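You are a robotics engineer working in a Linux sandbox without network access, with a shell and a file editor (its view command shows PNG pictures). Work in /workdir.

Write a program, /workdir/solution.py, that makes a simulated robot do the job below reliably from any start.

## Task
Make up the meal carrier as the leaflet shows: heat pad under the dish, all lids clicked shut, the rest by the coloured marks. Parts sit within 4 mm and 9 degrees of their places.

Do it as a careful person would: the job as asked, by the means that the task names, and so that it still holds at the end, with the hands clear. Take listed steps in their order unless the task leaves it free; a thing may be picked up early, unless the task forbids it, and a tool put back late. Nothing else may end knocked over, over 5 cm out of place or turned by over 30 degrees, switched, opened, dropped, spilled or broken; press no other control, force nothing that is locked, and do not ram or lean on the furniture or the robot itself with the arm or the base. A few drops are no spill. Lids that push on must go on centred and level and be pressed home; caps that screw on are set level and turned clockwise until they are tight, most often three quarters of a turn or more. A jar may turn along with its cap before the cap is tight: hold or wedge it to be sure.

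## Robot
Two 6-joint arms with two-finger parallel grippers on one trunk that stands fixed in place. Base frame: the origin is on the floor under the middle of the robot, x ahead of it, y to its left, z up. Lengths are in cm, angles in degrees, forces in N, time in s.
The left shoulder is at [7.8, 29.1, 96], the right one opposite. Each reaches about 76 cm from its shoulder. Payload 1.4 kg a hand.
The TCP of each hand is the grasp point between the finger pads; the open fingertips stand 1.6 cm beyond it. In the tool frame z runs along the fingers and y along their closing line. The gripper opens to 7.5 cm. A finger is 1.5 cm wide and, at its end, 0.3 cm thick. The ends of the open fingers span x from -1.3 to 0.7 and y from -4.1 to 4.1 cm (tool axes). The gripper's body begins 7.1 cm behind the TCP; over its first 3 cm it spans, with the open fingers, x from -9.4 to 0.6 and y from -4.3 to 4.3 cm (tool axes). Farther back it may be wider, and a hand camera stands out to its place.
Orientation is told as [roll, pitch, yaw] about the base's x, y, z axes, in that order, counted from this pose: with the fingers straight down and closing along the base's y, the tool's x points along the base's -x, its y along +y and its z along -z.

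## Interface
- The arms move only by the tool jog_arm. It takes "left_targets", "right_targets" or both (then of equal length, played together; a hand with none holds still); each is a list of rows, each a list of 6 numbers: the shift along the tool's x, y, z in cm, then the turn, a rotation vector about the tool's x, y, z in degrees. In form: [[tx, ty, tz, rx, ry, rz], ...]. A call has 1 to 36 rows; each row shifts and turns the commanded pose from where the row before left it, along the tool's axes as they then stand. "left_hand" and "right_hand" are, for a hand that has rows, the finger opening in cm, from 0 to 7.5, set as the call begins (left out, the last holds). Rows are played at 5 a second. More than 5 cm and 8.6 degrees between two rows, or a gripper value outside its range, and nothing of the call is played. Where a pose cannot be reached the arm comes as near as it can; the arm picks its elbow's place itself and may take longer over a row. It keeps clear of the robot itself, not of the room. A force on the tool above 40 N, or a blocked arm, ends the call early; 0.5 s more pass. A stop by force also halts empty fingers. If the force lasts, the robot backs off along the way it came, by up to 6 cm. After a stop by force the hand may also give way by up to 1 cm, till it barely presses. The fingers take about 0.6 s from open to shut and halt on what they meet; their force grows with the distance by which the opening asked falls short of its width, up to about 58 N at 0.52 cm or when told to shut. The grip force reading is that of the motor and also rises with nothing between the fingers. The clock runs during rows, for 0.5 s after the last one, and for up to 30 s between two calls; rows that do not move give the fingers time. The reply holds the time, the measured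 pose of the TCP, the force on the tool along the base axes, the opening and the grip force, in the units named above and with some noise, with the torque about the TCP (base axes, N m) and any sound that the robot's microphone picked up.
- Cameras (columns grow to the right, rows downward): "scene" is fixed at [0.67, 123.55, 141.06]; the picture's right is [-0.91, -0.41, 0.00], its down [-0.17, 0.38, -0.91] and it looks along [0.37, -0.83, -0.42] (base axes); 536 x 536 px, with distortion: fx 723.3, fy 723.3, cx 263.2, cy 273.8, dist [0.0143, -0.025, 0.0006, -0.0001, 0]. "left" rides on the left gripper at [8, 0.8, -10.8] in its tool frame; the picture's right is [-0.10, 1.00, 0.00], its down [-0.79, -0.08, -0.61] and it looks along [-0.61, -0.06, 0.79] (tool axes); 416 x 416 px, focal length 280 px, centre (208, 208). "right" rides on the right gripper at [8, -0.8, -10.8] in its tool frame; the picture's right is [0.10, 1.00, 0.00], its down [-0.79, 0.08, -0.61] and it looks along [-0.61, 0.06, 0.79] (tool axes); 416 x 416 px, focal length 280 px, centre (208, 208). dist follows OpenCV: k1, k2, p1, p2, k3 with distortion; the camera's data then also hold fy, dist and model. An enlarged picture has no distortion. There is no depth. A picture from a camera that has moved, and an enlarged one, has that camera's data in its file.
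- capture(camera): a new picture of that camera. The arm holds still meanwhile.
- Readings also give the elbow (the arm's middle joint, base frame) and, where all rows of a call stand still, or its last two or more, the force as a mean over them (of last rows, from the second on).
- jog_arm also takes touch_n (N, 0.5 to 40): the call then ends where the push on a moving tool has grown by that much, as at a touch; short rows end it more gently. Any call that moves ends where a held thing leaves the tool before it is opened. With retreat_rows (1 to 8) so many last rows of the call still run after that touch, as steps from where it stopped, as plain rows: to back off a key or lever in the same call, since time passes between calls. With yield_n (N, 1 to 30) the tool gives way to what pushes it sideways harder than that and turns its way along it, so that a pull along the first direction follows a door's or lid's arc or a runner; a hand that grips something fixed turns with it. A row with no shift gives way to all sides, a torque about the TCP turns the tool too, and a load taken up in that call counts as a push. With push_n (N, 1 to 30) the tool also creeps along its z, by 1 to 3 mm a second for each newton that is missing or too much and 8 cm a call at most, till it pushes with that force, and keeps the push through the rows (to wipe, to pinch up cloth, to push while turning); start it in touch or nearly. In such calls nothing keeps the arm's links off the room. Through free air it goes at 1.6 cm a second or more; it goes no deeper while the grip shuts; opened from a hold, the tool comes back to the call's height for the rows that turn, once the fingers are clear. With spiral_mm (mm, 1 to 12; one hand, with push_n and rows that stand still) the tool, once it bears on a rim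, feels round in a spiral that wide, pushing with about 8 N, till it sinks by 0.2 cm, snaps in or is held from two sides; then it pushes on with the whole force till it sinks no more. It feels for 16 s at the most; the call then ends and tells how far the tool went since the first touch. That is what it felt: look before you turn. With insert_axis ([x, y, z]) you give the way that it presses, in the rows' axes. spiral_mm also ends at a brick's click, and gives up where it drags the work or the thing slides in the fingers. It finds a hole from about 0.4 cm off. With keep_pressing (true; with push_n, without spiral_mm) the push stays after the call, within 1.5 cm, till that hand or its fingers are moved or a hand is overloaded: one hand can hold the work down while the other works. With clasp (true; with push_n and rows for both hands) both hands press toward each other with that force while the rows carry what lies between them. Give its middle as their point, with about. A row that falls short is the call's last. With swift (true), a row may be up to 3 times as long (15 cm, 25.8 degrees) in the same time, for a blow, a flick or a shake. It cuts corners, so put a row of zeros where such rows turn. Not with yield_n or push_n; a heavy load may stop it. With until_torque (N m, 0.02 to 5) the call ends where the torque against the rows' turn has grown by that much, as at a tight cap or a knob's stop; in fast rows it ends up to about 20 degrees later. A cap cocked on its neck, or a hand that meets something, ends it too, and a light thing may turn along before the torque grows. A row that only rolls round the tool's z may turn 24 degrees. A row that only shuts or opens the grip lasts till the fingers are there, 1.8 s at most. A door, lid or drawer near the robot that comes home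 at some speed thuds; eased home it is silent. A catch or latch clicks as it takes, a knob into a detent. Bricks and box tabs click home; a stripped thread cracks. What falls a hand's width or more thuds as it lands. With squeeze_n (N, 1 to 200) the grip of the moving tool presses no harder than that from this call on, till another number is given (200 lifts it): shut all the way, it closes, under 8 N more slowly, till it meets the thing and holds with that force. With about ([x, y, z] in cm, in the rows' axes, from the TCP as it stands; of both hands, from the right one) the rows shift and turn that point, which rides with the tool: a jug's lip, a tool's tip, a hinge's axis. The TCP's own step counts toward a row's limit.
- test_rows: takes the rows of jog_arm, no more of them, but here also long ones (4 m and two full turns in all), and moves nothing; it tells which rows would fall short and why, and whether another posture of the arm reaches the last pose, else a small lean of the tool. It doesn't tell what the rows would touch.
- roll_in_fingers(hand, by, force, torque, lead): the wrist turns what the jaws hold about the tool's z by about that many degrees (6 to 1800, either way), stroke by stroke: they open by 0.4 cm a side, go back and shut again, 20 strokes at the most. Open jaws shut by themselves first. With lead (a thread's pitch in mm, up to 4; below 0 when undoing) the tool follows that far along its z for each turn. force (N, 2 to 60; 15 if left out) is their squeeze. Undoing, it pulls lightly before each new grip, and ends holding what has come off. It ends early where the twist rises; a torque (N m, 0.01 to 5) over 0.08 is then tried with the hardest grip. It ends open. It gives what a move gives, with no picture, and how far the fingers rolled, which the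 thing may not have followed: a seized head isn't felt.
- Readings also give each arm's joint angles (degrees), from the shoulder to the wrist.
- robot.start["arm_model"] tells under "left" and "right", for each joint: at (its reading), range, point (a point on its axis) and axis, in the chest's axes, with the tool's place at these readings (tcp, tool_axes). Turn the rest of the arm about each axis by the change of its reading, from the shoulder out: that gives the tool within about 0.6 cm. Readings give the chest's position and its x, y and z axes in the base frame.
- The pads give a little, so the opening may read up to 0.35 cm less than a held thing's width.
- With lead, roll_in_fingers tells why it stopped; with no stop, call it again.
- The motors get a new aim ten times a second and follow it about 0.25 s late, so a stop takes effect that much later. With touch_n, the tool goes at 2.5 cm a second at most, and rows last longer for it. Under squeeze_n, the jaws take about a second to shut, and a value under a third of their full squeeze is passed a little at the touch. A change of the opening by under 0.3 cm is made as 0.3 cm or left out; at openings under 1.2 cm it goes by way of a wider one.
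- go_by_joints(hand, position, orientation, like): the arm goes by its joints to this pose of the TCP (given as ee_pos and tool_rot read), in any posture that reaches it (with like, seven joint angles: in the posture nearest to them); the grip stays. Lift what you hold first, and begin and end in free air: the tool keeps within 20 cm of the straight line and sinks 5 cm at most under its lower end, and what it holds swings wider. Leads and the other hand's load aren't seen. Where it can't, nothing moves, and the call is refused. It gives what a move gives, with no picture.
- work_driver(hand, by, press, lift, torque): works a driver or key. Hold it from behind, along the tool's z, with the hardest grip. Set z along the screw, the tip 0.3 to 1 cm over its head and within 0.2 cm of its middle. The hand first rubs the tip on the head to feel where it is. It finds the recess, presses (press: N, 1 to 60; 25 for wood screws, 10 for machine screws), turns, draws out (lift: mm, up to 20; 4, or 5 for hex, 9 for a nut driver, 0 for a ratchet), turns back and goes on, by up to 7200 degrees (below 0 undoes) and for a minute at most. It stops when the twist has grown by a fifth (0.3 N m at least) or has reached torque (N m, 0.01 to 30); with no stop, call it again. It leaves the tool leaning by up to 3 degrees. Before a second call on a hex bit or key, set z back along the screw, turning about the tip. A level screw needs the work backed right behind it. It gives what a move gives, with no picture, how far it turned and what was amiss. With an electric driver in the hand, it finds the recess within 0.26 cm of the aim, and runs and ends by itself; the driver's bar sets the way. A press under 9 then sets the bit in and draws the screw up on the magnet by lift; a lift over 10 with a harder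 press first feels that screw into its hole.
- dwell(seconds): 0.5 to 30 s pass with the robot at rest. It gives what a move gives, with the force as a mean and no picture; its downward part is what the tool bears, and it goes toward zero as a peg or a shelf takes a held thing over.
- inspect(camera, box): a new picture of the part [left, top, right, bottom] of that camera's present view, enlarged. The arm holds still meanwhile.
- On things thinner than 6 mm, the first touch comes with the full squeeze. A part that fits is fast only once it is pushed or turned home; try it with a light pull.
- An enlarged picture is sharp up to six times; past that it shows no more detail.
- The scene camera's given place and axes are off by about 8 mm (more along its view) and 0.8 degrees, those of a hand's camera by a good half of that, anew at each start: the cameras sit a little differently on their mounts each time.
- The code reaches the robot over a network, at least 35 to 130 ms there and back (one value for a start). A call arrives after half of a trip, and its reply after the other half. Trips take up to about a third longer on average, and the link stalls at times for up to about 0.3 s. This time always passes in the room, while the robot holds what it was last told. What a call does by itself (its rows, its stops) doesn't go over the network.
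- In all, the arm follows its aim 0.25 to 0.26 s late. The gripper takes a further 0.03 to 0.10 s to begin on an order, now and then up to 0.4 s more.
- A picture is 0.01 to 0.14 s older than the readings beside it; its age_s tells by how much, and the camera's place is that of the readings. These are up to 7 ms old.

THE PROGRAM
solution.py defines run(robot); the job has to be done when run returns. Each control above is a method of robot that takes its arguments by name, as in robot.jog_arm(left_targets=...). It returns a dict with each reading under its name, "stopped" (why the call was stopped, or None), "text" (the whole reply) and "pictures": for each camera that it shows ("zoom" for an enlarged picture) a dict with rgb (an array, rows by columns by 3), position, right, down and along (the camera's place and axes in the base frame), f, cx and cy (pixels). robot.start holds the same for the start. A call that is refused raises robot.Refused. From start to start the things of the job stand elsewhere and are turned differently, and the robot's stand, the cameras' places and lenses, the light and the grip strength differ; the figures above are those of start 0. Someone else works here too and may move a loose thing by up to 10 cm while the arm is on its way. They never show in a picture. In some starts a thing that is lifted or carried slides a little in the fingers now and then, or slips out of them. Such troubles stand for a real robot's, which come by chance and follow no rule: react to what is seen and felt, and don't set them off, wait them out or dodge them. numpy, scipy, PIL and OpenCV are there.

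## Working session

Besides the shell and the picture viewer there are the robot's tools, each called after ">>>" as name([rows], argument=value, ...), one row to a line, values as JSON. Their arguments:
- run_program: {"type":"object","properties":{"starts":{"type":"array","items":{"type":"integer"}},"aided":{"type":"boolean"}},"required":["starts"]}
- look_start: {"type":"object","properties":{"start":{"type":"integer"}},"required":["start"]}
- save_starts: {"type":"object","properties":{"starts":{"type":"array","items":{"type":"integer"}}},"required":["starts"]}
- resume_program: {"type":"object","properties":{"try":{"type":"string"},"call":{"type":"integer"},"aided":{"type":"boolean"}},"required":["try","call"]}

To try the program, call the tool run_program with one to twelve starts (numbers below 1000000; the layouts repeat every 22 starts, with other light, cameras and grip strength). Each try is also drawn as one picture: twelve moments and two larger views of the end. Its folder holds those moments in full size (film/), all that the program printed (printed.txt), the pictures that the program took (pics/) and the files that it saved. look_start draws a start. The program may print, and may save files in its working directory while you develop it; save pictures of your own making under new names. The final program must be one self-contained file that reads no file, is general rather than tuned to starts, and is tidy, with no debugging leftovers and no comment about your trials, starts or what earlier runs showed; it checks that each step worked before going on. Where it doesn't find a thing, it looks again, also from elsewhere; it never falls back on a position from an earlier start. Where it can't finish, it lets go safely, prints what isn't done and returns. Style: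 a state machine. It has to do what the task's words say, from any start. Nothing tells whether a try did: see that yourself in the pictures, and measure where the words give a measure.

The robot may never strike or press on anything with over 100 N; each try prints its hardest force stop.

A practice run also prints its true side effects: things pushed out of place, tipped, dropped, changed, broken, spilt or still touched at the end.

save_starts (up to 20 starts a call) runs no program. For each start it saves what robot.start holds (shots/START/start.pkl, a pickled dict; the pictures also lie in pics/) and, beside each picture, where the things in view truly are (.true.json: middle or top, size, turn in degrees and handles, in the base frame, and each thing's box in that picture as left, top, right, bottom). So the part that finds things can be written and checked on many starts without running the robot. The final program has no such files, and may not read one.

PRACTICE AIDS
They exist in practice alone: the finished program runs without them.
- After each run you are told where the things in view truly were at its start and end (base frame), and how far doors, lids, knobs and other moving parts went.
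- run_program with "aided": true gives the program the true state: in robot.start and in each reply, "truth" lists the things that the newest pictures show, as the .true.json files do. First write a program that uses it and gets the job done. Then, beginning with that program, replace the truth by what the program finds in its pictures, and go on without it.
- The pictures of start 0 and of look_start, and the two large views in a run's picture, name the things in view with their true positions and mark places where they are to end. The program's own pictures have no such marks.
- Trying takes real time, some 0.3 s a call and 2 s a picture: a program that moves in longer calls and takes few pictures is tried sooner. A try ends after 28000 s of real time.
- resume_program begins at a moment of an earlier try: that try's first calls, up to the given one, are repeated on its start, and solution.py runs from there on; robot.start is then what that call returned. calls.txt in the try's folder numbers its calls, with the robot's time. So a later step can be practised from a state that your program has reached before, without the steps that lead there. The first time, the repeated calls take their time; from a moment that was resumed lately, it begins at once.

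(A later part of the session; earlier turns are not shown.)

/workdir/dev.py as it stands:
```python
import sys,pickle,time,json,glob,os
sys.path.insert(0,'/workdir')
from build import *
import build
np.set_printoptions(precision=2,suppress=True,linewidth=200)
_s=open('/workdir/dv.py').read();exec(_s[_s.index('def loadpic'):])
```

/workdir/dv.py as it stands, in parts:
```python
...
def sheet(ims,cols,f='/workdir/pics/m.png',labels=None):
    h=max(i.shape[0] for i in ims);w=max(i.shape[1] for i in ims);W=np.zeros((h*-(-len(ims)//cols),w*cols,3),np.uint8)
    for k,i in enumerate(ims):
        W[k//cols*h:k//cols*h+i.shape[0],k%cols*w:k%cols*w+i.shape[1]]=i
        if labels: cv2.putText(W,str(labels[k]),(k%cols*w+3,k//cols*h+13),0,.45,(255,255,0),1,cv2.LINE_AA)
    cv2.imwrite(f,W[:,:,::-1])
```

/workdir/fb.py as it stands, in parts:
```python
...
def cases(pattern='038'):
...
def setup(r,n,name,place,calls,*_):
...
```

>>> run_program(starts=[61,62,63,64,65,66,67,68])

```text
start 61: the program ran to its end; ended at 2010 s after 967 calls; force stops 0; side effects: none; picture: runs/039_start61/film.png
truly, at the start (base frame, cm): meal carrier middle [48.2, 8.9, 77.8], turned -91.0 degrees; heat pad middle [60.3, 36.6, 77.2], turned -91.0 degrees; dinner dish middle [39.6, 37.1, 78.7], turned -91.0 degrees; finger roll middle [58.7, 49.0, 78.4], turned -91.0 degrees; easy grip fork middle [43.2, 51.7, 77.4], turned -1.0 degrees; easy grip spoon middle [43.2, 46.5, 77.4], turned -1.0 degrees; soup pot middle [45.4, -24.1, 78.9], turned -91.0 degrees; pea pot middle [45.3, -32.4, 78.9], turned -91.0 degrees; custard pot middle [45.5, -15.8, 78.9], turned -91.0 degrees; feeding cup middle [53.6, -32.5, 80.4], turned -91.0 degrees; drinking straw middle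 [61.0, -33.2, 83.1], turned -91.0 degrees; butter portion middle [53.0, -15.2, 77.3], turned -91.0 degrees; jam portion middle [59.8, -15.2, 77.3], turned -91.0 degrees; little salt pot middle [56.9, -19.4, 78.6], turned -91.0 degrees; little pepper pot middle [61.0, -22.4, 78.6], turned -91.0 degrees; diet peg middle [61.1, -27.7, 78.3], turned -91.0 degrees
truly, at the end (base frame, cm): meal carrier middle [48.2, 8.9, 77.8], turned -91.0 degrees; dinner dish middle [47.5, 19.2, 80.5], turned -91.0 degrees; finger roll middle [47.4, 8.2, 80.4], turned -91.0 degrees; easy grip fork middle [38.8, 17.7, 79.8], turned -90.0 degrees; easy grip spoon middle [38.5, 0.1, 79.8], turned -90.0 degrees; soup pot middle [57.4, 22.3, 79.9], turned -61.0 degrees; pea pot middle [57.2, 14.1, 79.9], turned 1.0 degrees; custard pot middle [57.2, 5.9, 79.9], turned -85.0 degrees; feeding cup middle [56.9, -3.7, 81.0], turned -58.0 degrees; drinking straw middle [57.0, -3.6, 84.3], turned -115.0 degrees; butter portion middle [50.1, 0.7, 79.7], turned -97.0 degrees; jam portion middle [44.3, 0.6, 79.7], turned -101.0 degrees; little salt pot middle [51.2, -6.0, 80.2], turned -114.0 degrees; little pepper pot middle [47.2, -5.8, 80.2], turned -74.0 degrees; diet peg middle [43.3, -5.7, 79.7], turned 171.0 degrees; dish lid middle [47.5, 19.2, 83.6], turned 90.0 degrees
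END 967 2010.1 2711 tries 21112411211411142511 not done 0 []

start 62: the program ran to its end; ended at 1622 s after 853 calls; force stops 0; side effects: none; picture: runs/039_start62/film.png
truly, at the start (base frame, cm): meal carrier middle [51.8, 5.4, 77.8], turned -91.0 degrees; heat pad middle [63.8, 33.1, 77.2], turned -91.0 degrees; dinner dish middle [43.1, 33.5, 78.7], turned -91.0 degrees; finger roll middle [62.3, 45.5, 78.4], turned -91.0 degrees; easy grip fork middle [46.8, 48.2, 77.4], turned -1.0 degrees; easy grip spoon middle [46.7, 43.0, 77.4], turned -1.0 degrees; soup pot middle [48.9, -27.6, 78.9], turned -91.0 degrees; pea pot middle [48.8, -35.9, 78.9], turned -91.0 degrees; custard pot middle [49.0, -19.3, 78.9], turned -91.0 degrees; feeding cup middle [57.1, -36.0, 80.4], turned -91.0 degrees; drinking straw middle [64.5, -36.8, 83.1], turned -91.0 degrees; butter portion middle [56.5, -18.7, 77.3], turned -91.0 degrees; jam portion middle [63.3, -18.8, 77.3], turned -91.0 degrees; little salt pot middle [60.4, -23.0, 78.6], turned -91.0 degrees; little pepper pot middle [64.6, -26.0, 78.6], turned -91.0 degrees; diet peg middle [64.6, -31.3, 78.3], turned -91.0 degrees
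truly, at the end (base frame, cm): meal carrier middle [51.8, 5.4, 77.8], turned -91.0 degrees; dinner dish middle [51.1, 15.5, 80.5], turned -91.0 degrees; finger roll middle [50.8, 4.7, 80.4], turned -90.0 degrees; easy grip fork middle [42.3, 14.2, 79.8], turned -90.0 degrees; easy grip spoon middle [42.0, -3.3, 79.8], turned -90.0 degrees; soup pot middle [60.8, 18.8, 79.9], turned -30.0 degrees; pea pot middle [60.7, 10.5, 79.9], turned -29.0 degrees; custard pot middle [60.6, 2.3, 79.9], turned -76.0 degrees; feeding cup middle [60.5, -7.2, 81.0], turned -64.0 degrees; drinking straw middle [62.0, -37.4, 77.4], turned -20.0 degrees; butter portion middle [53.5, -2.7, 79.7], turned -115.0 degrees; jam portion middle [47.9, -2.7, 79.7], turned -91.0 degrees; little salt pot middle [54.5, -9.5, 80.2], turned -97.0 degrees; little pepper pot middle [50.7, -9.3, 80.2], turned -57.0 degrees; diet peg middle [46.8, -9.3, 79.7], turned -79.0 degrees; dish lid middle [51.1, 15.5, 83.6], turned 89.0 degrees
END 853 1621.8 2072 tries 11111221211112222211 not done 0 ['SKIPPED the straw was not found']

start 63: the program ran to its end; ended at 1958 s after 1093 calls; force stops 0; side effects: none; picture: runs/039_start63/film.png
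truly, at the start (base frame, cm): meal carrier middle [51.8, 5.4, 77.8], turned -91.0 degrees; heat pad middle [63.8, 33.1, 77.2], turned -91.0 degrees; dinner dish middle [43.1, 33.5, 78.7], turned -91.0 degrees; finger roll middle [62.2, 45.5, 78.4], turned -91.0 degrees; easy grip fork middle [46.8, 48.2, 77.4], turned -1.0 degrees; easy grip spoon middle [46.7, 43.0, 77.4], turned -1.0 degrees; soup pot middle [48.9, -27.6, 78.9], turned -91.0 degrees; pea pot middle [48.8, -35.9, 78.9], turned -91.0 degrees; custard pot middle [49.0, -19.3, 78.9], turned -91.0 degrees; feeding cup middle [57.1, -36.0, 80.4], turned -91.0 degrees; drinking straw middle [64.5, -36.8, 83.1], turned -91.0 degrees; butter portion middle [56.5, -18.7, 77.3], turned -91.0 degrees; jam portion middle [63.3, -18.8, 77.3], turned -91.0 degrees; little salt pot middle [60.4, -22.9, 78.6], turned -91.0 degrees; little pepper pot middle [64.6, -26.0, 78.6], turned -91.0 degrees; diet peg middle [64.6, -31.3, 78.3], turned -91.0 degrees
truly, at the end (base frame, cm): meal carrier middle [51.8, 5.4, 77.8], turned -91.0 degrees; dinner dish middle [51.1, 15.6, 80.5], turned -91.0 degrees; finger roll middle [51.0, 4.6, 80.4], turned -90.0 degrees; easy grip fork middle [42.3, 14.3, 79.8], turned -90.0 degrees; easy grip spoon middle [42.1, -3.4, 79.8], turned -90.0 degrees; soup pot middle [61.0, 18.7, 79.9], turned -31.0 degrees; pea pot middle [60.8, 10.6, 79.9], turned -42.0 degrees; custard pot middle [60.7, 2.4, 79.9], turned -55.0 degrees; feeding cup middle [60.5, -7.1, 81.0], turned -60.0 degrees; drinking straw middle [65.0, -36.7, 83.1], turned -90.0 degrees; butter portion middle [53.4, -2.9, 79.7], turned -98.0 degrees; jam portion middle [48.0, -2.7, 79.7], turned -45.0 degrees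; little salt pot middle [62.8, -23.1, 77.5], turned -68.0 degrees; little pepper pot middle [50.7, -9.3, 80.2], turned 105.0 degrees; diet peg middle [46.9, -9.4, 79.7], turned -63.0 degrees; dish lid middle [51.1, 15.6, 83.6], turned 90.0 degrees
END 1093 1957.5 2758 tries 11111229111012123111 not done 0 ['SKIPPED the cup lid could not be put in', 'SKIPPED the salt is out of reach']

start 64: the program ran to its end; ended at 2110 s after 1038 calls; force stops 0; side effects: none; picture: runs/039_start64/film.png
truly, at the start (base frame, cm): meal carrier middle [51.8, 5.4, 77.8], turned -91.0 degrees; heat pad middle [63.8, 33.1, 77.2], turned -91.0 degrees; dinner dish middle [43.1, 33.5, 78.7], turned -91.0 degrees; finger roll middle [62.3, 45.5, 78.4], turned -91.0 degrees; easy grip fork middle [46.8, 48.2, 77.4], turned -1.0 degrees; easy grip spoon middle [46.7, 43.0, 77.4], turned -1.0 degrees; soup pot middle [48.9, -27.6, 78.9], turned -91.0 degrees; pea pot middle [48.8, -35.9, 78.9], turned -91.0 degrees; custard pot middle [49.0, -19.3, 78.9], turned -91.0 degrees; feeding cup middle [57.1, -36.0, 80.4], turned -91.0 degrees; drinking straw middle [64.5, -36.8, 83.1], turned -91.0 degrees; butter portion middle [56.5, -18.7, 77.3], turned -91.0 degrees; jam portion middle [63.3, -18.8, 77.3], turned -91.0 degrees; little salt pot middle [60.4, -23.0, 78.6], turned -91.0 degrees; little pepper pot middle [64.6, -26.0, 78.6], turned -91.0 degrees; diet peg middle [64.6, -31.3, 78.3], turned -91.0 degrees
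truly, at the end (base frame, cm): meal carrier middle [51.8, 5.4, 77.8], turned -91.0 degrees; dinner dish middle [51.0, 15.6, 80.5], turned -91.0 degrees; finger roll middle [50.9, 4.7, 80.4], turned -92.0 degrees; easy grip fork middle [42.2, 14.2, 79.8], turned -90.0 degrees; easy grip spoon middle [42.0, -3.4, 79.8], turned -90.0 degrees; soup pot middle [60.8, 18.8, 79.9], turned -30.0 degrees; pea pot middle [60.8, 10.6, 79.9], turned -32.0 degrees; custard pot middle [60.5, 2.3, 79.9], turned -84.0 degrees; feeding cup middle [60.5, -7.2, 81.0], turned -62.0 degrees; drinking straw middle [53.5, -20.6, 77.2], turned 13.0 degrees; butter portion middle [53.6, -2.8, 79.7], turned -98.0 degrees; jam portion middle [47.9, -2.7, 79.7], turned -115.0 degrees; little salt pot middle [54.7, -9.5, 80.2], turned 85.0 degrees; little pepper pot middle [50.7, -9.3, 80.2], turned 174.0 degrees; diet peg middle [46.7, -9.4, 79.7], turned 165.0 degrees; dish lid middle [51.0, 15.6, 83.6], turned 89.0 degrees
END 1038 2109.8 2839 tries 11111221211221133211 not done 0 ['SKIPPED the straw was not found']

start 65: the program ran to its end; ended at 1843 s after 932 calls; force stops 0; side effects: none; picture: runs/039_start65/film.png
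truly, at the start (base frame, cm): meal carrier middle [51.8, 5.4, 77.8], turned -91.0 degrees; heat pad middle [63.8, 33.1, 77.2], turned -91.0 degrees; dinner dish middle [43.1, 33.5, 78.7], turned -91.0 degrees; finger roll middle [62.2, 45.5, 78.4], turned -91.0 degrees; easy grip fork middle [46.8, 48.2, 77.4], turned -1.0 degrees; easy grip spoon middle [46.7, 43.0, 77.4], turned -1.0 degrees; soup pot middle [48.9, -27.6, 78.9], turned -91.0 degrees; pea pot middle [48.8, -35.9, 78.9], turned -91.0 degrees; custard pot middle [49.0, -19.3, 78.9], turned -91.0 degrees; feeding cup middle [57.1, -36.0, 80.4], turned -91.0 degrees; drinking straw middle [64.5, -36.8, 83.1], turned -91.0 degrees; butter portion middle [56.5, -18.7, 77.3], turned -91.0 degrees; jam portion middle [63.3, -18.8, 77.3], turned -91.0 degrees; little salt pot middle [60.4, -22.9, 78.6], turned -91.0 degrees; little pepper pot middle [64.6, -26.0, 78.6], turned -91.0 degrees; diet peg middle [64.6, -31.3, 78.3], turned -91.0 degrees
truly, at the end (base frame, cm): meal carrier middle [51.8, 5.4, 77.8], turned -91.0 degrees; heat pad middle [50.7, 15.7, 77.4], turned 89.0 degrees; dinner dish middle [51.0, 15.5, 80.5], turned -91.0 degrees; finger roll middle [50.8, 4.7, 80.4], turned -91.0 degrees; easy grip fork middle [42.3, 14.1, 79.8], turned -91.0 degrees; easy grip spoon middle [42.0, -3.2, 79.8], turned -90.0 degrees; soup pot middle [60.9, 18.8, 79.9], turned -42.0 degrees; pea pot middle [60.8, 10.5, 79.9], turned -50.0 degrees; custard pot middle [60.7, 2.2, 79.9], turned -59.0 degrees; feeding cup middle [60.3, -7.2, 81.0], turned -56.0 degrees; drinking straw middle [64.6, -36.8, 83.1], turned -91.0 degrees; butter portion middle [53.6, -2.7, 79.7], turned -106.0 degrees;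 jam portion middle [48.0, -2.7, 79.7], turned -105.0 degrees; little salt pot middle [54.7, -9.5, 80.2], turned 155.0 degrees; little pepper pot middle [50.8, -9.3, 80.2], turned -76.0 degrees; diet peg middle [46.9, -9.3, 79.7], turned -58.0 degrees
END 932 1842.8 2416 tries 11111221111011223321 not done 0 ['SKIPPED the cup lid was not found']

start 66: the program ran to its end; ended at 1926 s after 1028 calls; force stops 0; side effects: none; picture: runs/039_start66/film.png
truly, at the start (base frame, cm): meal carrier middle [51.8, 5.4, 77.8], turned -91.0 degrees; heat pad middle [64.5, 34.6, 77.2], turned -88.0 degrees; dinner dish middle [43.8, 33.9, 78.7], turned -88.0 degrees; finger roll middle [62.3, 46.9, 78.4], turned -88.0 degrees; easy grip fork middle [46.7, 48.7, 77.4], turned 2.0 degrees; easy grip spoon middle [46.9, 43.5, 77.4], turned 2.0 degrees; soup pot middle [48.9, -27.6, 78.9], turned -91.0 degrees; pea pot middle [48.8, -35.9, 78.9], turned -91.0 degrees; custard pot middle [49.0, -19.3, 78.9], turned -91.0 degrees; feeding cup middle [57.1, -36.0, 80.4], turned -91.0 degrees; drinking straw middle [64.5, -36.8, 83.1], turned -91.0 degrees; butter portion middle [56.5, -18.7, 77.3], turned -91.0 degrees; jam portion middle [63.3, -18.8, 77.3], turned -91.0 degrees; little salt pot middle [60.4, -23.0, 78.6], turned -91.0 degrees; little pepper pot middle [64.6, -26.0, 78.6], turned -91.0 degrees; diet peg middle [64.6, -31.3, 78.3], turned -91.0 degrees
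truly, at the end (base frame, cm): meal carrier middle [51.8, 5.4, 77.8], turned -91.0 degrees; dinner dish middle [51.0, 15.8, 80.5], turned -91.0 degrees; finger roll middle [51.0, 4.6, 80.4], turned -91.0 degrees; easy grip fork middle [42.2, 14.3, 79.8], turned -90.0 degrees; easy grip spoon middle [42.0, -3.3, 79.8], turned -90.0 degrees; soup pot middle [60.7, 18.8, 79.9], turned -36.0 degrees; pea pot middle [60.6, 10.6, 79.9], turned -39.0 degrees; custard pot middle [60.5, 2.4, 79.9], turned -56.0 degrees; feeding cup middle [60.5, -7.2, 81.0], turned -65.0 degrees; drinking straw middle [60.5, -7.2, 84.2], turned -52.0 degrees; butter portion middle [53.4, -2.7, 79.7], turned -96.0 degrees; jam portion middle [47.9, -2.7, 79.7], turned -96.0 degrees; little salt pot middle [54.7, -9.3, 80.2], turned -89.0 degrees; little pepper pot middle [51.0, -9.4, 80.2], turned -166.0 degrees; diet peg middle [46.9, -9.3, 79.7], turned -75.0 degrees; dish lid middle [51.0, 15.8, 83.6], turned 90.0 degrees
END 1028 1926.5 2536 tries 11211221111212125211 not done 0 []

start 67: the program ran to its end; ended at 2004 s after 999 calls; force stops 0; side effects: none; picture: runs/039_start67/film.png
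truly, at the start (base frame, cm): meal carrier middle [48.2, 16.0, 77.8], turned -91.0 degrees; heat pad middle [60.3, 43.7, 77.2], turned -91.0 degrees; dinner dish middle [39.6, 44.1, 78.7], turned -91.0 degrees; finger roll middle [58.7, 56.1, 78.4], turned -91.0 degrees; easy grip fork middle [43.2, 58.8, 77.4], turned -1.0 degrees; easy grip spoon middle [43.2, 53.6, 77.4], turned -1.0 degrees; soup pot middle [45.4, -17.0, 78.9], turned -91.0 degrees; pea pot middle [45.3, -25.3, 78.9], turned -91.0 degrees; custard pot middle [45.5, -8.7, 78.9], turned -91.0 degrees; feeding cup middle [53.6, -25.4, 80.4], turned -91.0 degrees; drinking straw middle [61.0, -26.2, 83.1], turned -91.0 degrees; butter portion middle [53.0, -8.1, 77.3], turned -91.0 degrees; jam portion middle [59.8, -8.2, 77.3], turned -91.0 degrees; little salt pot middle [56.9, -12.3, 78.6], turned -91.0 degrees; little pepper pot middle [61.0, -15.4, 78.6], turned -91.0 degrees; diet peg middle [61.1, -20.7, 78.3], turned -91.0 degrees
truly, at the end (base frame, cm): meal carrier middle [48.3, 16.0, 77.8], turned -91.0 degrees; dinner dish middle [47.5, 26.2, 80.5], turned -91.0 degrees; finger roll middle [47.4, 15.4, 80.4], turned -90.0 degrees; easy grip fork middle [38.9, 24.9, 79.8], turned -91.0 degrees; easy grip spoon middle [38.5, 7.3, 79.8], turned -91.0 degrees; soup pot middle [57.4, 29.4, 79.9], turned -37.0 degrees; pea pot middle [57.2, 21.3, 79.9], turned -35.0 degrees; custard pot middle [57.1, 13.1, 79.9], turned -65.0 degrees; feeding cup middle [56.8, 3.4, 81.0], turned -66.0 degrees; drinking straw middle [49.2, -20.0, 76.8], turned -111.0 degrees; butter portion middle [50.1, 7.8, 79.7], turned -60.0 degrees; jam portion middle [44.4, 8.0, 79.7], turned -85.0 degrees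; little salt pot middle [51.1, 1.1, 80.2], turned 127.0 degrees; little pepper pot middle [47.3, 1.3, 80.2], turned -155.0 degrees; diet peg middle [43.2, 1.3, 79.7], turned -65.0 degrees; dish lid middle [47.5, 26.2, 83.6], turned 89.0 degrees
END 999 2003.9 2804 tries 11111211311131123311 not done 0 ['SKIPPED the straw was not found']

start 68: the program ran to its end; ended at 2004 s after 989 calls; force stops 0; side effects: none; picture: runs/039_start68/film.png
truly, at the start (base frame, cm): meal carrier middle [48.2, 8.9, 77.8], turned -91.0 degrees; heat pad middle [60.3, 36.6, 77.2], turned -91.0 degrees; dinner dish middle [39.6, 37.1, 78.7], turned -91.0 degrees; finger roll middle [58.7, 49.0, 78.4], turned -91.0 degrees; easy grip fork middle [43.2, 51.7, 77.4], turned -1.0 degrees; easy grip spoon middle [43.2, 46.5, 77.4], turned -1.0 degrees; soup pot middle [45.4, -24.1, 78.9], turned -91.0 degrees; pea pot middle [45.3, -32.4, 78.9], turned -91.0 degrees; custard pot middle [45.5, -15.8, 78.9], turned -91.0 degrees; feeding cup middle [53.6, -32.5, 80.4], turned -91.0 degrees; drinking straw middle [61.0, -33.2, 83.1], turned -91.0 degrees; butter portion middle [53.0, -15.2, 77.3], turned -91.0 degrees; jam portion middle [59.8, -15.2, 77.3], turned -91.0 degrees; little salt pot middle [56.9, -19.4, 78.6], turned -91.0 degrees; little pepper pot middle [61.0, -22.4, 78.6], turned -91.0 degrees; diet peg middle [61.1, -27.7, 78.3], turned -91.0 degrees
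truly, at the end (base frame, cm): meal carrier middle [48.2, 8.9, 77.8], turned -91.0 degrees; heat pad middle [47.2, 19.2, 77.4], turned 89.0 degrees; dinner dish middle [47.5, 19.1, 80.5], turned -91.0 degrees; finger roll middle [47.4, 8.2, 80.4], turned -90.0 degrees; easy grip fork middle [38.7, 17.8, 79.8], turned -89.0 degrees; easy grip spoon middle [38.4, 0.2, 79.8], turned -90.0 degrees; soup pot middle [57.3, 22.4, 79.9], turned -48.0 degrees; pea pot middle [57.2, 14.2, 79.9], turned -28.0 degrees; custard pot middle [57.1, 6.0, 79.9], turned -66.0 degrees; feeding cup middle [57.0, -3.6, 81.0], turned -58.0 degrees; drinking straw middle [36.9, -19.9, 76.8], turned -20.0 degrees; butter portion middle [50.0, 0.8, 79.7], turned -111.0 degrees; jam portion middle [44.5, 0.8, 79.7], turned -89.0 degrees; little salt pot middle [51.0, -5.9, 80.2], turned -85.0 degrees; little pepper pot middle [47.4, -5.8, 80.2], turned -106.0 degrees; diet peg middle [58.8, -20.5, 78.1], turned 95.0 degrees
END 989 2003.7 2651 tries 11111211211312193311 not done 0 ['SKIPPED the straw was not found', 'SKIPPED the peg could not be put in']
```

```bash
cd /workdir && for s in 61 62 63 64 65 66 67 68; do echo "=== $s"; grep -E "FORCED|SKIPPED|Error|INTERRUPTED" runs/039_start$s/log.txt | cut -c1-140; done
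```

```text
=== 61
   FORCED DROP heat pad at [ 1.74 16.71  3.56]
   INTERRUPTED forced drop
   INTERRUPTED stopped in row 8 (left hand): the held thing left the tool; the commanded pose is now the measured one
   INTERRUPTED stopped in row 8 (right hand): the held thing left the tool; the commanded pose is now the measured one
   INTERRUPTED stopped in row 7 (right hand): the held thing left the tool; the commanded pose is now the measured one
   FORCED DROP snap lid at [ 8.24 -3.02  7.04]
   INTERRUPTED forced drop
   FORCED DROP straw at [ 11.86 -28.6    7.28]
   INTERRUPTED forced drop
   FORCED DROP peg at [  9.41 -31.09   4.49]
   INTERRUPTED forced drop
   FORCED DROP pepper at [ 14.13 -31.7    0.68]
   INTERRUPTED forced drop
   FORCED DROP salt at [  3.08 -15.49   2.4 ]
   INTERRUPTED forced drop
   INTERRUPTED stopped in row 8 (right hand): the held thing left the tool; the commanded pose is now the measured one
=== 62
   FORCED DROP snap lid at [ 8.3  -3.3   5.09]
   INTERRUPTED forced drop
   FORCED DROP straw at [ 13.28 -39.07   3.79]
   INTERRUPTED forced drop
   SKIPPED the straw was not found
   FORCED DROP butter at [  5.43 -22.98   6.29]
   INTERRUPTED forced drop
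   FORCED DROP peg at [ -3.06 -16.72   4.67]
   INTERRUPTED forced drop
   FORCED DROP pepper at [ 11.62 -28.93   4.22]
   INTERRUPTED forced drop
   FORCED DROP salt at [  6.24 -22.59   2.1 ]
   INTERRUPTED forced drop
=== 63
   FORCED DROP cup lid at [  5.73 -30.54   6.73]
   INTERRUPTED forced drop
   INTERRUPTED stopped in row 12 (right hand): the arm was blocked (hand on something outside); the commanded pose is now the measured one
   INTERRUPTED stopped in row 12 (right hand): the arm was blocked (hand on something outside); the commanded pose is now the measured one
   SKIPPED the cup lid could not be put in
   FORCED DROP butter at [ 1.98 -8.99  3.58]
   INTERRUPTED forced drop
   FORCED DROP peg at [  1.42 -21.57   2.96]
   INTERRUPTED forced drop
   FORCED DROP pepper at [  2.11 -18.86   4.13]
   INTERRUPTED forced drop
   SKIPPED the salt is out of reach
=== 64
   FORCED DROP snap lid at [-10.01 -41.51   3.58]
   INTERRUPTED forced drop
   FORCED DROP straw at [ 12.03 -32.     6.42]
   INTERRUPTED forced drop
   INTERRUPTED stopped in row 5 (right hand): the held thing left the tool; the commanded pose is now the measured one
   SKIPPED the straw was not found
   FORCED DROP jam at [  3.15 -15.77   2.95]
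   INTERRUPTED forced drop
   FORCED DROP peg at [ 13.86 -36.6    2.93]
   INTERRUPTED forced drop
   FORCED DROP pepper at [ 11.99 -28.88   5.61]
   INTERRUPTED forced drop
   FORCED DROP salt at [ -0.17 -27.56   1.36]
   INTERRUPTED forced drop
=== 65
   FORCED DROP cup lid at [  8.24 -14.83   7.76]
   INTERRUPTED forced drop
   SKIPPED the cup lid was not found
   INTERRUPTED stopped in row 12 (left hand): the held thing left the tool; the commanded pose is now the measured one
   FORCED DROP peg at [ -4.74 -14.47   3.26]
   INTERRUPTED forced drop
   FORCED DROP pepper at [  2.06 -18.35   4.58]
   INTERRUPTED forced drop
   FORCED DROP salt at [  8.88 -28.28   0.86]
   INTERRUPTED forced drop
   FORCED DROP spoon at [-5.87 30.83  8.52]
   INTERRUPTED forced drop
=== 66
   FORCED DROP dish lid at [ 1.51 22.71  6.07]
   INTERRUPTED forced drop
   FORCED DROP straw at [ 11.74 -28.4    7.45]
   INTERRUPTED forced drop
   FORCED DROP butter at [  2.53 -10.19   2.61]
   INTERRUPTED forced drop
   FORCED DROP peg at [ -3.15 -16.61   4.97]
   INTERRUPTED forced drop
   FORCED DROP pepper at [  1.91 -18.31   4.34]
   INTERRUPTED forced drop
   FORCED DROP salt at [  9.82 -27.49   1.93]
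   INTERRUPTED forced drop
=== 67
   FORCED DROP snap lid at [ -8.44 -36.01   9.72]
   INTERRUPTED forced drop
   FORCED DROP straw at [ 11.83 -35.46   5.8 ]
   INTERRUPTED forced drop
   SKIPPED the straw was not found
   FORCED DROP jam at [ 12.04 -23.71   4.26]
   INTERRUPTED forced drop
   FORCED DROP peg at [  6.65 -29.22   3.46]
   INTERRUPTED forced drop
   FORCED DROP pepper at [  9.88 -27.2    4.97]
   INTERRUPTED forced drop
   FORCED DROP salt at [  3.56 -28.27   1.5 ]
   INTERRUPTED forced drop
=== 68
   FORCED DROP snap lid at [ 8.61 -2.98  9.15]
   INTERRUPTED forced drop
   FORCED DROP straw at [  9.75 -16.65   9.34]
   INTERRUPTED forced drop
   SKIPPED the straw was not found
   FORCED DROP butter at [  3.47 -15.76   8.09]
   INTERRUPTED forced drop
   FORCED DROP peg at [ 11.69 -34.32   3.26]
   INTERRUPTED forced drop
   SKIPPED the peg could not be put in
   FORCED DROP pepper at [  2.41 -18.13   4.74]
   INTERRUPTED forced drop
   FORCED DROP salt at [  5.19 -18.67   2.56]
   INTERRUPTED forced drop
```

```bash
cd /workdir && for s in 62 64 67 68; do echo "=== $s"; grep -E "FORCED DROP straw|fallen straw|== straw|SKIPPED the straw" runs/039_start$s/log.txt | cut -c1-170; done; cat lg.py; cat fb2.py
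```

```text
=== 62
== straw try 1 right cost 0.52 tilt 45 src lean 0 twist 0 lean 0 depth 9.1 sag [-0.23 -1.13  0.29 -0.22 -0.09 -0.33] [0.44 1.85 1.14 1.44 1.13 0.72]
   FORCED DROP straw at [ 13.28 -39.07   3.79]
   fallen straw at [ 12.01 -31.53] [477, 479, 481] merit 0.000  3s
   fallen straw at (6, -34) [483, 485, 487] merit 0.000  4s
   fallen straw at (6, -16) [489, 491, 493] merit 0.000  1s
   fallen straw at (-8, -34) [495, 497, 499] merit 0.000  1s
   fallen straw at (-8, -16) [501, 503, 505] merit 0.000  2s
   fallen straw at (6, 0) [508, 510, 512] merit 0.000  6s
   fallen straw at (-8, 0) [514, 516, 518] merit 0.000  8s
   fallen straw at (6, 16) [520, 522, 524] merit 0.000  4s
   fallen straw at (-8, 16) [526, 528, 530] merit 0.000  13s
   fallen straw at (6, 34) [532, 534, 536] merit 0.000  10s
   fallen straw at (-8, 34) [538, 540, 542] merit 0.000  34s
   SKIPPED the straw was not found
=== 64
== straw try 1 right cost 0.52 tilt 45 src lean 0 twist 0 lean 0 depth 9.1 sag [ 0.04 -0.56 -0.51 -0.02 -0.19 -0.19] [0.44 2.07 1.15 1.59 1.34 0.74]
   FORCED DROP straw at [ 12.03 -32.     6.42]
   fallen straw at [ 10.35 -21.93] [519, 521, 523] merit 0.037 [  1.99 -32.49  -2.85] lean 90 axis [-0.92 -0.38  0.  ] 5s
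== straw try 2 right cost 1.47 tilt 85 src lean 90 twist 0 lean 0 depth 0.0 sag [ 0.05 -0.42 -0.4   0.05 -0.02 -0.13] [0.44 2.08 1.18 1.48 1.31 0.79]
   fallen straw at [ -2.43 -19.76] [550, 552, 554] merit 0.000  4s
   fallen straw at (-8, -16) [556, 558, 560] merit 0.000  4s
   fallen straw at (6, -16) [562, 564, 566] merit 0.000  1s
   fallen straw at (-8, -34) [568, 570, 572] merit 0.000  3s
   fallen straw at (6, -34) [574, 576, 578] merit 0.000  1s
   fallen straw at (-8, 0) [581, 583, 585] merit 0.000  10s
   fallen straw at (6, 0) [587, 589, 591] merit 0.000  7s
   fallen straw at (-8, 16) [593, 595, 597] merit 0.000  11s
   fallen straw at (6, 16) [599, 601, 603] merit 0.000  8s
   fallen straw at (-8, 34) [605, 607, 609] merit 0.000  22s
   fallen straw at (6, 34) [611, 613, 615] merit 0.000  12s
   SKIPPED the straw was not found
=== 67
== straw try 1 right cost 0.62 tilt 45 src lean 0 twist 0 lean 0 depth 9.1 sag [-0.15 -0.4   0.01 -0.1   0.09 -0.28] [0.5  1.4  1.04 1.48 1.16 1.07]
   FORCED DROP straw at [ 11.83 -35.46   5.8 ]
   fallen straw at [ 10.41 -25.7 ] [539, 541, 543] merit 0.000  2s
   fallen straw at (6, -34) [545, 547, 549] merit 0.000  2s
   fallen straw at (6, -16) [551, 553, 555] merit 0.000  1s
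   fallen straw at (-8, -34) [557, 559, 561] merit 0.000  1s
   fallen straw at (-8, -16) [564, 566, 568] merit 0.000  1s
   fallen straw at (6, 0) [570, 572, 574] merit 0.000  3s
   fallen straw at (-8, 0) [576, 578, 580] merit 0.000  11s
   fallen straw at (6, 16) [582, 584, 586] merit 0.000  5s
   fallen straw at (-8, 16) [588, 590, 592] merit 0.000  10s
   fallen straw at (6, 34) [594, 596, 598] merit 0.000  15s
   fallen straw at (-8, 34) [600, 602, 604] merit 0.000  26s
   SKIPPED the straw was not found
=== 68
== straw try 1 right cost 0.53 tilt 45 src lean 0 twist 0 lean 0 depth 9.1 sag [-0.08 -0.4  -0.37  0.21  0.15 -0.19] [0.32 1.62 1.13 1.34 1.27 0.91]
   FORCED DROP straw at [  9.75 -16.65   9.34]
   fallen straw at [  8.97 -12.34] [463, 465, 467] merit 0.000  4s
   fallen straw at (6, -16) [469, 471, 473] merit 0.021 [ 12.15 -20.53  -1.98] lean 84 axis [0.64 0.76 0.1 ] 3s
== straw try 2 right cost 3.54 tilt 125 src lean 84 twist 0 lean 0 depth 0.0 sag [ 0.   -0.33  0.18 -0.12  0.08  0.03] [0.33 1.85 0.93 1.06 1.27 0.96]
== straw try 3 right cost 1.75 tilt 80 src lean 90 twist 0 lean 0 depth 9.1 sag [ 0.01  0.37 -0.31  0.11 -0.   -0.11] [0.33 1.94 0.85 1.15 1.27 0.91]
   fallen straw at [-18.2 -29.9] [503, 505, 507] merit 0.000  2s
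   fallen straw at (-8, -34) [509, 511, 513] merit 0.000  1s
   fallen straw at (-8, -16) [515, 517, 519] merit 0.000  2s
   fallen straw at (6, -34) [521, 523, 525] merit 0.000  2s
   fallen straw at (6, -16) [527, 529, 531] merit 0.000  1s
   fallen straw at (-8, 0) [534, 536, 538] merit 0.000  8s
   fallen straw at (6, 0) [540, 542, 544] merit 0.000  5s
   fallen straw at (-8, 16) [546, 548, 550] merit 0.000  10s
   fallen straw at (6, 16) [552, 554, 556] merit 0.000  5s
   fallen straw at (-8, 34) [558, 560, 562] merit 0.000  30s
   fallen straw at (6, 34) [564, 566, 568] merit 0.000  12s
   SKIPPED the straw was not found
import sys,re,glob
# lg.py run first last [width]
run=glob.glob(f'/workdir/runs/{sys.argv[1]}*')[0];a=int(sys.argv[2]);b=int(sys.argv[3]) if len(sys.argv)>3 else 9999;n=0
for l in open(run+'/log.txt'):
    m=re.match(r'\[(\d+) ',l)
    if m: n=int(m.group(1))
    if a<=n<=b:
        l=re.sub(r' sag .*','',l);l=re.sub(r' r=\d+','',l);l=re.sub(r'(?<![\d])0\.','.',l);l=re.sub(r' +',' ',l).replace('[ ','[').replace(' ]',']')
        print(l.rstrip()[:170])
from fb import *
from multiprocessing import Pool
C=cases()
def one(i):
    W,p,views=setup(*C[i]);t=time.time();log=[];_c=W.claim
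    def c(th,v,found,cov):
        r=_c(th,v,found,cov);log.append(f"{found[0][0] if found else 0:.2f}>{r[0]:.2f}");return r
    W.claim=c
    m,pose=W.claim_fallen(p,views,C[i][3])
    ims=[overlay(v,[(p,pose)] if pose is not None else [],3,W.things(),260) for v in views]
    return f'{i} {p.name} old {C[i][5]} {log} '+('' if pose is None else f'{apply(pose,p.tint.middle)} lean {lean_of(pose):.0f}')+f' {time.time()-t:.0f}s',ims
if __name__=='__main__':
    I=list(map(int,sys.argv[1:])) or range(len(C));R=Pool(2).map(one,I,1)
    for s,_ in R: print(s)
    sheet([i for _,ims in R for i in ims],6,labels=[i for i in I for _ in range(3)])
```

```bash
cd /workdir && cat fb.py; cat q16.py; python3 q16.py 036; python3 q16.py 039
```

```text
from pm import *
import re
def cases(pattern='038'):
    out=[]
    for run in sorted(glob.glob(f'runs/{pattern}*')):
        first=None
        for l in open(run+'/log.txt'):
            m=re.match(r'\[(\d+) t=\d+ r=\d+\] find (.*)',l)
            if m: first=(int(m.group(1)),m.group(2))
            m=re.match(r'   fallen .* at [\[(](.*?)[\])] \[(.*?)\] merit (\S+)',l)
            if m and first: out.append((run[5:],first[0],first[1],[float(x) for x in m.group(1).replace(',',' ').split()],[int(x) for x in m.group(2).split(',')],float(m.group(3))));first=None
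    return out
def setup(r,n,name,place,calls,*_):
    run,F,L=load(r);job,_=pickle.load(open(f'{run}/ck{n}.pkl','rb'));W=job.world
    fresh=make_parts(W.carrier)
    for p,q in zip(W.parts,fresh): vars(p).update({k:v for k,v in vars(q).items() if k not in('pose','done','tries','host','stand','snapped','last_place','stops','misses','squeezed')})
    for t in W.things()+W.trays: vars(t).setdefault('head',None)
    views=[]
    for c in calls:
        f=[f for f in F if f['call']==c and f['name']=='carrier'][-1];v=view(run,f)
        if f['hits']>=40 and f['hits']>.55*f['count']: v.pose=inverse(f['pose'])@v.pose
        views.append(v)
    return W,job.part,views
if __name__=='__main__':
    C=cases();ims=[];lab=[]
    for i,c in enumerate(C): print(i,c[0][4:],c[1],c[2],c[5],end=' | ')
    for i in map(int,sys.argv[1:]):
        W,p,views=setup(*C[i])
        for v in views: ims.append(np.clip(v.rgb,0,255).astype(np.uint8)[:300]);lab.append(f'{i} {p.name}')
    if ims: sheet(ims,3,labels=lab)
import sys,pickle,glob,numpy as np,re
for run in sorted(sum((glob.glob(f'runs/{a}*') for a in sys.argv[1:]),[])):
    try: F,L=pickle.load(open(run+'/log.pkl','rb'))
    except: continue
    st=[(int(m.group(1)),m.group(2),m.group(3)) for l in open(run+'/log.txt') for m in [re.match(r'\[(\d+) t=\d+ r=\d+\] (\w+) ?(.*)',l)] if m]
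    for i,(n,k,kw,rep) in enumerate(L):
        if rep.get('stopped') and 'left the tool' in rep['stopped'] and 'squeeze_n' not in kw:
            h='left' if 'left_targets' in kw else 'right'
            g=[x for x in L[:i] if 'squeeze_n' in x[2]][-1];s=[x for x in st if x[0]<n][-1]
            d=np.subtract(rep[h+'_ee_pos'],g[3][h+'_ee_pos'])
            nxt=[f for f in F if f['call']>n and f['name']==s[2]]
            src=[f for f in F if f['call']<g[0] and f['name']==s[2]][-1]['pose']
            e=f"landed {np.linalg.norm((nxt[0]['pose']-src)[:2,3]):.1f} off z {nxt[0]['pose'][2,3]:.1f} lean {np.degrees(np.arccos(min(1,nxt[0]['pose'][2,2]))):.0f}" if nxt else 'not found'
            print(run[5:],n,s[1],s[2],h,'up %.1f across %.1f dt %.1f'%(d[2],np.linalg.norm(d[:2]),rep['time_s']-g[3]['time_s']),'thud'*('thud' in rep['text']),e)
039_start61 190 carry custard pot left up 11.1 across 0.6 dt 6.2  landed 2.1 off z -3.3 lean 0
039_start61 232 lift pea pot right up 2.7 across 0.1 dt 2.1  landed 0.2 off z -3.2 lean 0
039_start61 253 carry pea pot right up 8.2 across 0.7 dt 5.2  landed 1.1 off z -3.2 lean 0
039_start61 857 lift salt right up 2.4 across 0.1 dt 2.4  landed 1.2 off z -2.1 lean 90
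039_start64 540 insert straw right up 0.5 across 4.4 dt 20.8  not found
039_start65 577 carry roll left up 12.5 across 3.9 dt 6.3  landed 1.6 off z -3.3 lean 0
```

```bash
cd /workdir && python3 lg.py 039_start64 519 552; echo; python3 lg.py 039_start68 469 505
```

```text
[523 t=956] approach straw
 fit@525 straw 240/292 d [.04 .01 -.02 .17 -.42 -.12] at [8.96 -29.62 -2.88] lean 90.3
[525 t=988] grasp straw
 settle 1 calls [-.27 -.06 -.33] -> [.04 .07 -.13 .38 -.23 .26]
[529 t=996] lift straw
 creep from [. .03 -.79] to [.4 .08 .48] z -1.60 F [2. . -.]
 creep from [.4 .08 -.32] to [.05 .02 .03] z -1.25 F [2. -2. .]
 creep from [.05 .02 -.77] to [.08 .02 .08] z -.41 F [-3. -2. -1.]
 creep from [.08 .02 -.72] to [-.06 -. -.17] z .15 F [-2. -1. -.]
 fit@535 straw 45/62 d [.32 .09 .14 1.58 -2.74 -.62] at [9.36 -29.6 3.37] lean 93.4
[535 t=1006] carry straw
[536 t=1012] aim straw
 fit@537 straw 203/251 d [-.08 -.34 -.08 -3.22 -.16 .6] at [-2.24 -19.99 -.53] lean 86.4
 settle 1 calls [.24 .29 -2.27] -> [.1 -.04 -.35 .16 -.29 -.1]
[539 t=1015] insert straw
 ! 540 stopped in row 5 (right hand): the held thing left the tool; the commanded pose is now the measured one ['stopped in row 5 (right hand): the held thing left the to
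 INTERRUPTED stopped in row 5 (right hand): the held thing left the tool; the commanded pose is now the measured one
[544 t=1021] recover straw
[545 t=1022] back_out straw
 rise .50 -> [.11 .03 .64] F [6. 1. 1.] w .0
[546 t=1024] let_go straw
 rise 14.50 -> [.15 -.01 14.69] F [-10. -2. -5.] w 2.51
[548 t=1030] lost straw
[548 t=1030] find straw
 fallen straw at [-2.43 -19.76] [550, 552, 554] merit .000 4s
 fallen straw at (-8, -16) [556, 558, 560] merit .000 4s
 fallen straw at (6, -16) [562, 564, 566] merit .000 1s
 fallen straw at (-8, -34) [568, 570, 572] merit .000 3s
 fallen straw at (6, -34) [574, 576, 578] merit .000 1s
 fallen straw at (-8, 0) [581, 583, 585] merit .000 10s
 fallen straw at (6, 0) [587, 589, 591] merit .000 7s
 fallen straw at (-8, 16) [593, 595, 597] merit .000 11s
 fallen straw at (6, 16) [599, 601, 603] merit .000 8s
 fallen straw at (-8, 34) [605, 607, 609] merit .000 22s
 fallen straw at (6, 34) [611, 613, 615] merit .000 12s
 SKIPPED the straw was not found
== jam try 1 right cost 1.57 tilt 30 src lean 0 twist 0 lean 0 depth .8

[473 t=914] approach straw
 fit@475 carrier 93/111 d [-.26 .01 .1 .15 .11 .06]
 fit@475 straw 136/176 d [-.03 -.07 .01 .34 -.03 .09] at [7.29 -26.29 -2.76] lean 83.7
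[475 t=948] grasp straw
 settle 5 calls [-.05 -.08 -.6] -> [-.03 .03 -.01 -.76 .23 -.34]
[483 t=961] lift straw
 creep from [.02 -.04 -.8] to [-.13 -.07 -.74] z -2.72 F [7. 2. -.]
 creep from [-.13 -.07 -1.54] to [-. -.03 -.4] z -1.57 F [7. 1. -1.]
 creep from [-. -.03 -1.2] to [-.03 -.03 -.16] z -.54 F [3. 1. -2.]
 creep from [-.03 -.03 -.96] to [-.29 -.11 -.27] z .15 F [12. 2. -.]
 fit@489 straw 115/179 d [-.08 -.14 .27 -.48 .4 .31] at [7.6 -26.58 3.8] lean 83.6
[489 t=972] carry straw
[490 t=977] aim straw
 fit@491 carrier 130/184 d [.02 .11 .42 .19 -.51 .12]
 fit@491 straw 195/385 d [.75 -.81 -.53 .48 -.88 1.25] at [-17.91 -30.8 -1.19] lean 90.6
 settle 2 calls [-.29 .9 -1.61] -> [.03 -.08 -.56 -.43 .32 .07]
[494 t=981] insert straw
[497 t=986] release straw
 rise 5.10 -> [.19 .09 5.51] F [-3. -1. .] w 1.7
== straw try 3 right cost 1.75 tilt 80 src lean 90 twist 0 lean 0 depth 9.1
[499 t=990] approach straw
 fit@501 carrier 77/77 d [-.2 .05 -.08 -.06 .2 .09]
 fit@501 straw 109/253 d [.07 .56 -.08 .23 .43 1.34] at [-18.13 -29.34 -2.88] lean 90.4
[501 t=994] lost straw
[501 t=994] find straw
 fallen straw at [-18.2 -29.9] [503, 505, 507] merit .000 2s
 fallen straw at (-8, -34) [509, 511, 513] merit .000 1s
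 fallen straw at (-8, -16) [515, 517, 519] merit .000 2s
 fallen straw at (6, -34) [521, 523, 525] merit .000 2s
 fallen straw at (6, -16) [527, 529, 531] merit .000 1s
 fallen straw at (-8, 0) [534, 536, 538] merit .000 8s
 fallen straw at (6, 0) [540, 542, 544] merit .000 5s
 fallen straw at (-8, 16) [546, 548, 550] merit .000 10s
 fallen straw at (6, 16) [552, 554, 556] merit .000 5s
 fallen straw at (-8, 34) [558, 560, 562] merit .000 30s
 fallen straw at (6, 34) [564, 566, 568] merit .000 12s
 SKIPPED the straw was not found
== jam try 1 right cost 1.60 tilt 30 src lean 0 twist 0 lean 0 depth .8
```

```bash
cd /workdir && cat > fs.py <<'E'
from fb import *
C=[c for c in cases('039') if c[2]=='straw']
if __name__=='__main__':
    ims=[];lab=[]
    for i,c in enumerate(C):
        print(i,c)
        if c[5]==0 and c[0][-2:] in('62','64','67','68'):
            W,p,views=setup(*c)
            for v in views: ims.append(np.clip(v.rgb,0,255).astype(np.uint8)[:330]);lab.append(f'{i} {c[0][-2:]}')
    sheet(ims,3,labels=lab)
E
python3 fs.py; grep -n "def sheet" -A12 pm.py devlib.py dev.py | head -40
```

```text
0 ('039_start61', 478, 'straw', [10.04, -18.99], [480, 482, 484], 0.034)
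1 ('039_start61', 531, 'straw', [23.76, -24.52], [533, 535, 537], 0.0)
2 ('039_start62', 475, 'straw', [12.01, -31.53], [477, 479, 481], 0.0)
3 ('039_start64', 517, 'straw', [10.35, -21.93], [519, 521, 523], 0.037)
4 ('039_start64', 548, 'straw', [-2.43, -19.76], [550, 552, 554], 0.0)
5 ('039_start67', 537, 'straw', [10.41, -25.7], [539, 541, 543], 0.0)
6 ('039_start68', 461, 'straw', [8.97, -12.34], [463, 465, 467], 0.0)
7 ('039_start68', 501, 'straw', [-18.2, -29.9], [503, 505, 507], 0.0)
```

```bash
cd /workdir && grep -n "def sheet" -r --include=*.py . | head; ls -t *.png pics/*.png 2>/dev/null | head -3; cat pm.py | head -40
```

```text
./dv.py:24:def sheet(ims,cols,f='/workdir/pics/m.png',labels=None):
pics/m.png
pics/z.png
pics/c.png
from dev import *
def load(run):
    run=glob.glob(f'/workdir/runs/{run}*')[0];F,L=pickle.load(open(run+'/log.pkl','rb'));return run,F,L
def things():
    C=make_carrier();T={p.name:p for p in make_parts(C)};T['carrier']=C;T['tray']=make_tray();T['leaflet']=make_leaflet();T['holder']=T['peg'].stand;return T
def view(run,f):
    p=pickle.load(open(f"{run}/v{f['call']}.pkl",'rb'));p['rgb']=cv2.imdecode(p['rgb'],1);v=View(p,f['view'],f['balance'])
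    v.free=np.unpackbits(f['free'])[:v.free.size].reshape(v.free.shape).astype(np.float32);return v
def others(f,T):
    o=[]
    for n,p in f['others']: t=copy.copy(T[n]);t.pose=p;o.append(t)
    return o
if __name__=='__main__':
    T=things();ims=[];lab=[];size=int(os.environ.get('S',500))
    for a in sys.argv[1:]:
        if '_' in a: run,F,L=load(a);continue
        c,_,n=a.partition(':');fs=[f for f in F if f['call']==int(c)]
        if n:
            f=[f for f in fs if f['name'].startswith(n)][-1];ims.append(overlay(view(run,f),[(T[f['name']],f['pose'])],4,others(f,T),size))
        else:
            v=view(run,fs[-1]);last={f['name']:f for f in fs}
            ims.append(cv2.resize(overlay(v,[(T[n],np.eye(4) if n=='carrier' else f['pose']) for n,f in last.items()],2,[o for o in others(fs[-1],T) if o.name not in last]),(size,size),interpolation=cv2.INTER_AREA))
        lab.append(a)
    sheet(ims,int(os.environ.get('C',3)),labels=lab)
```

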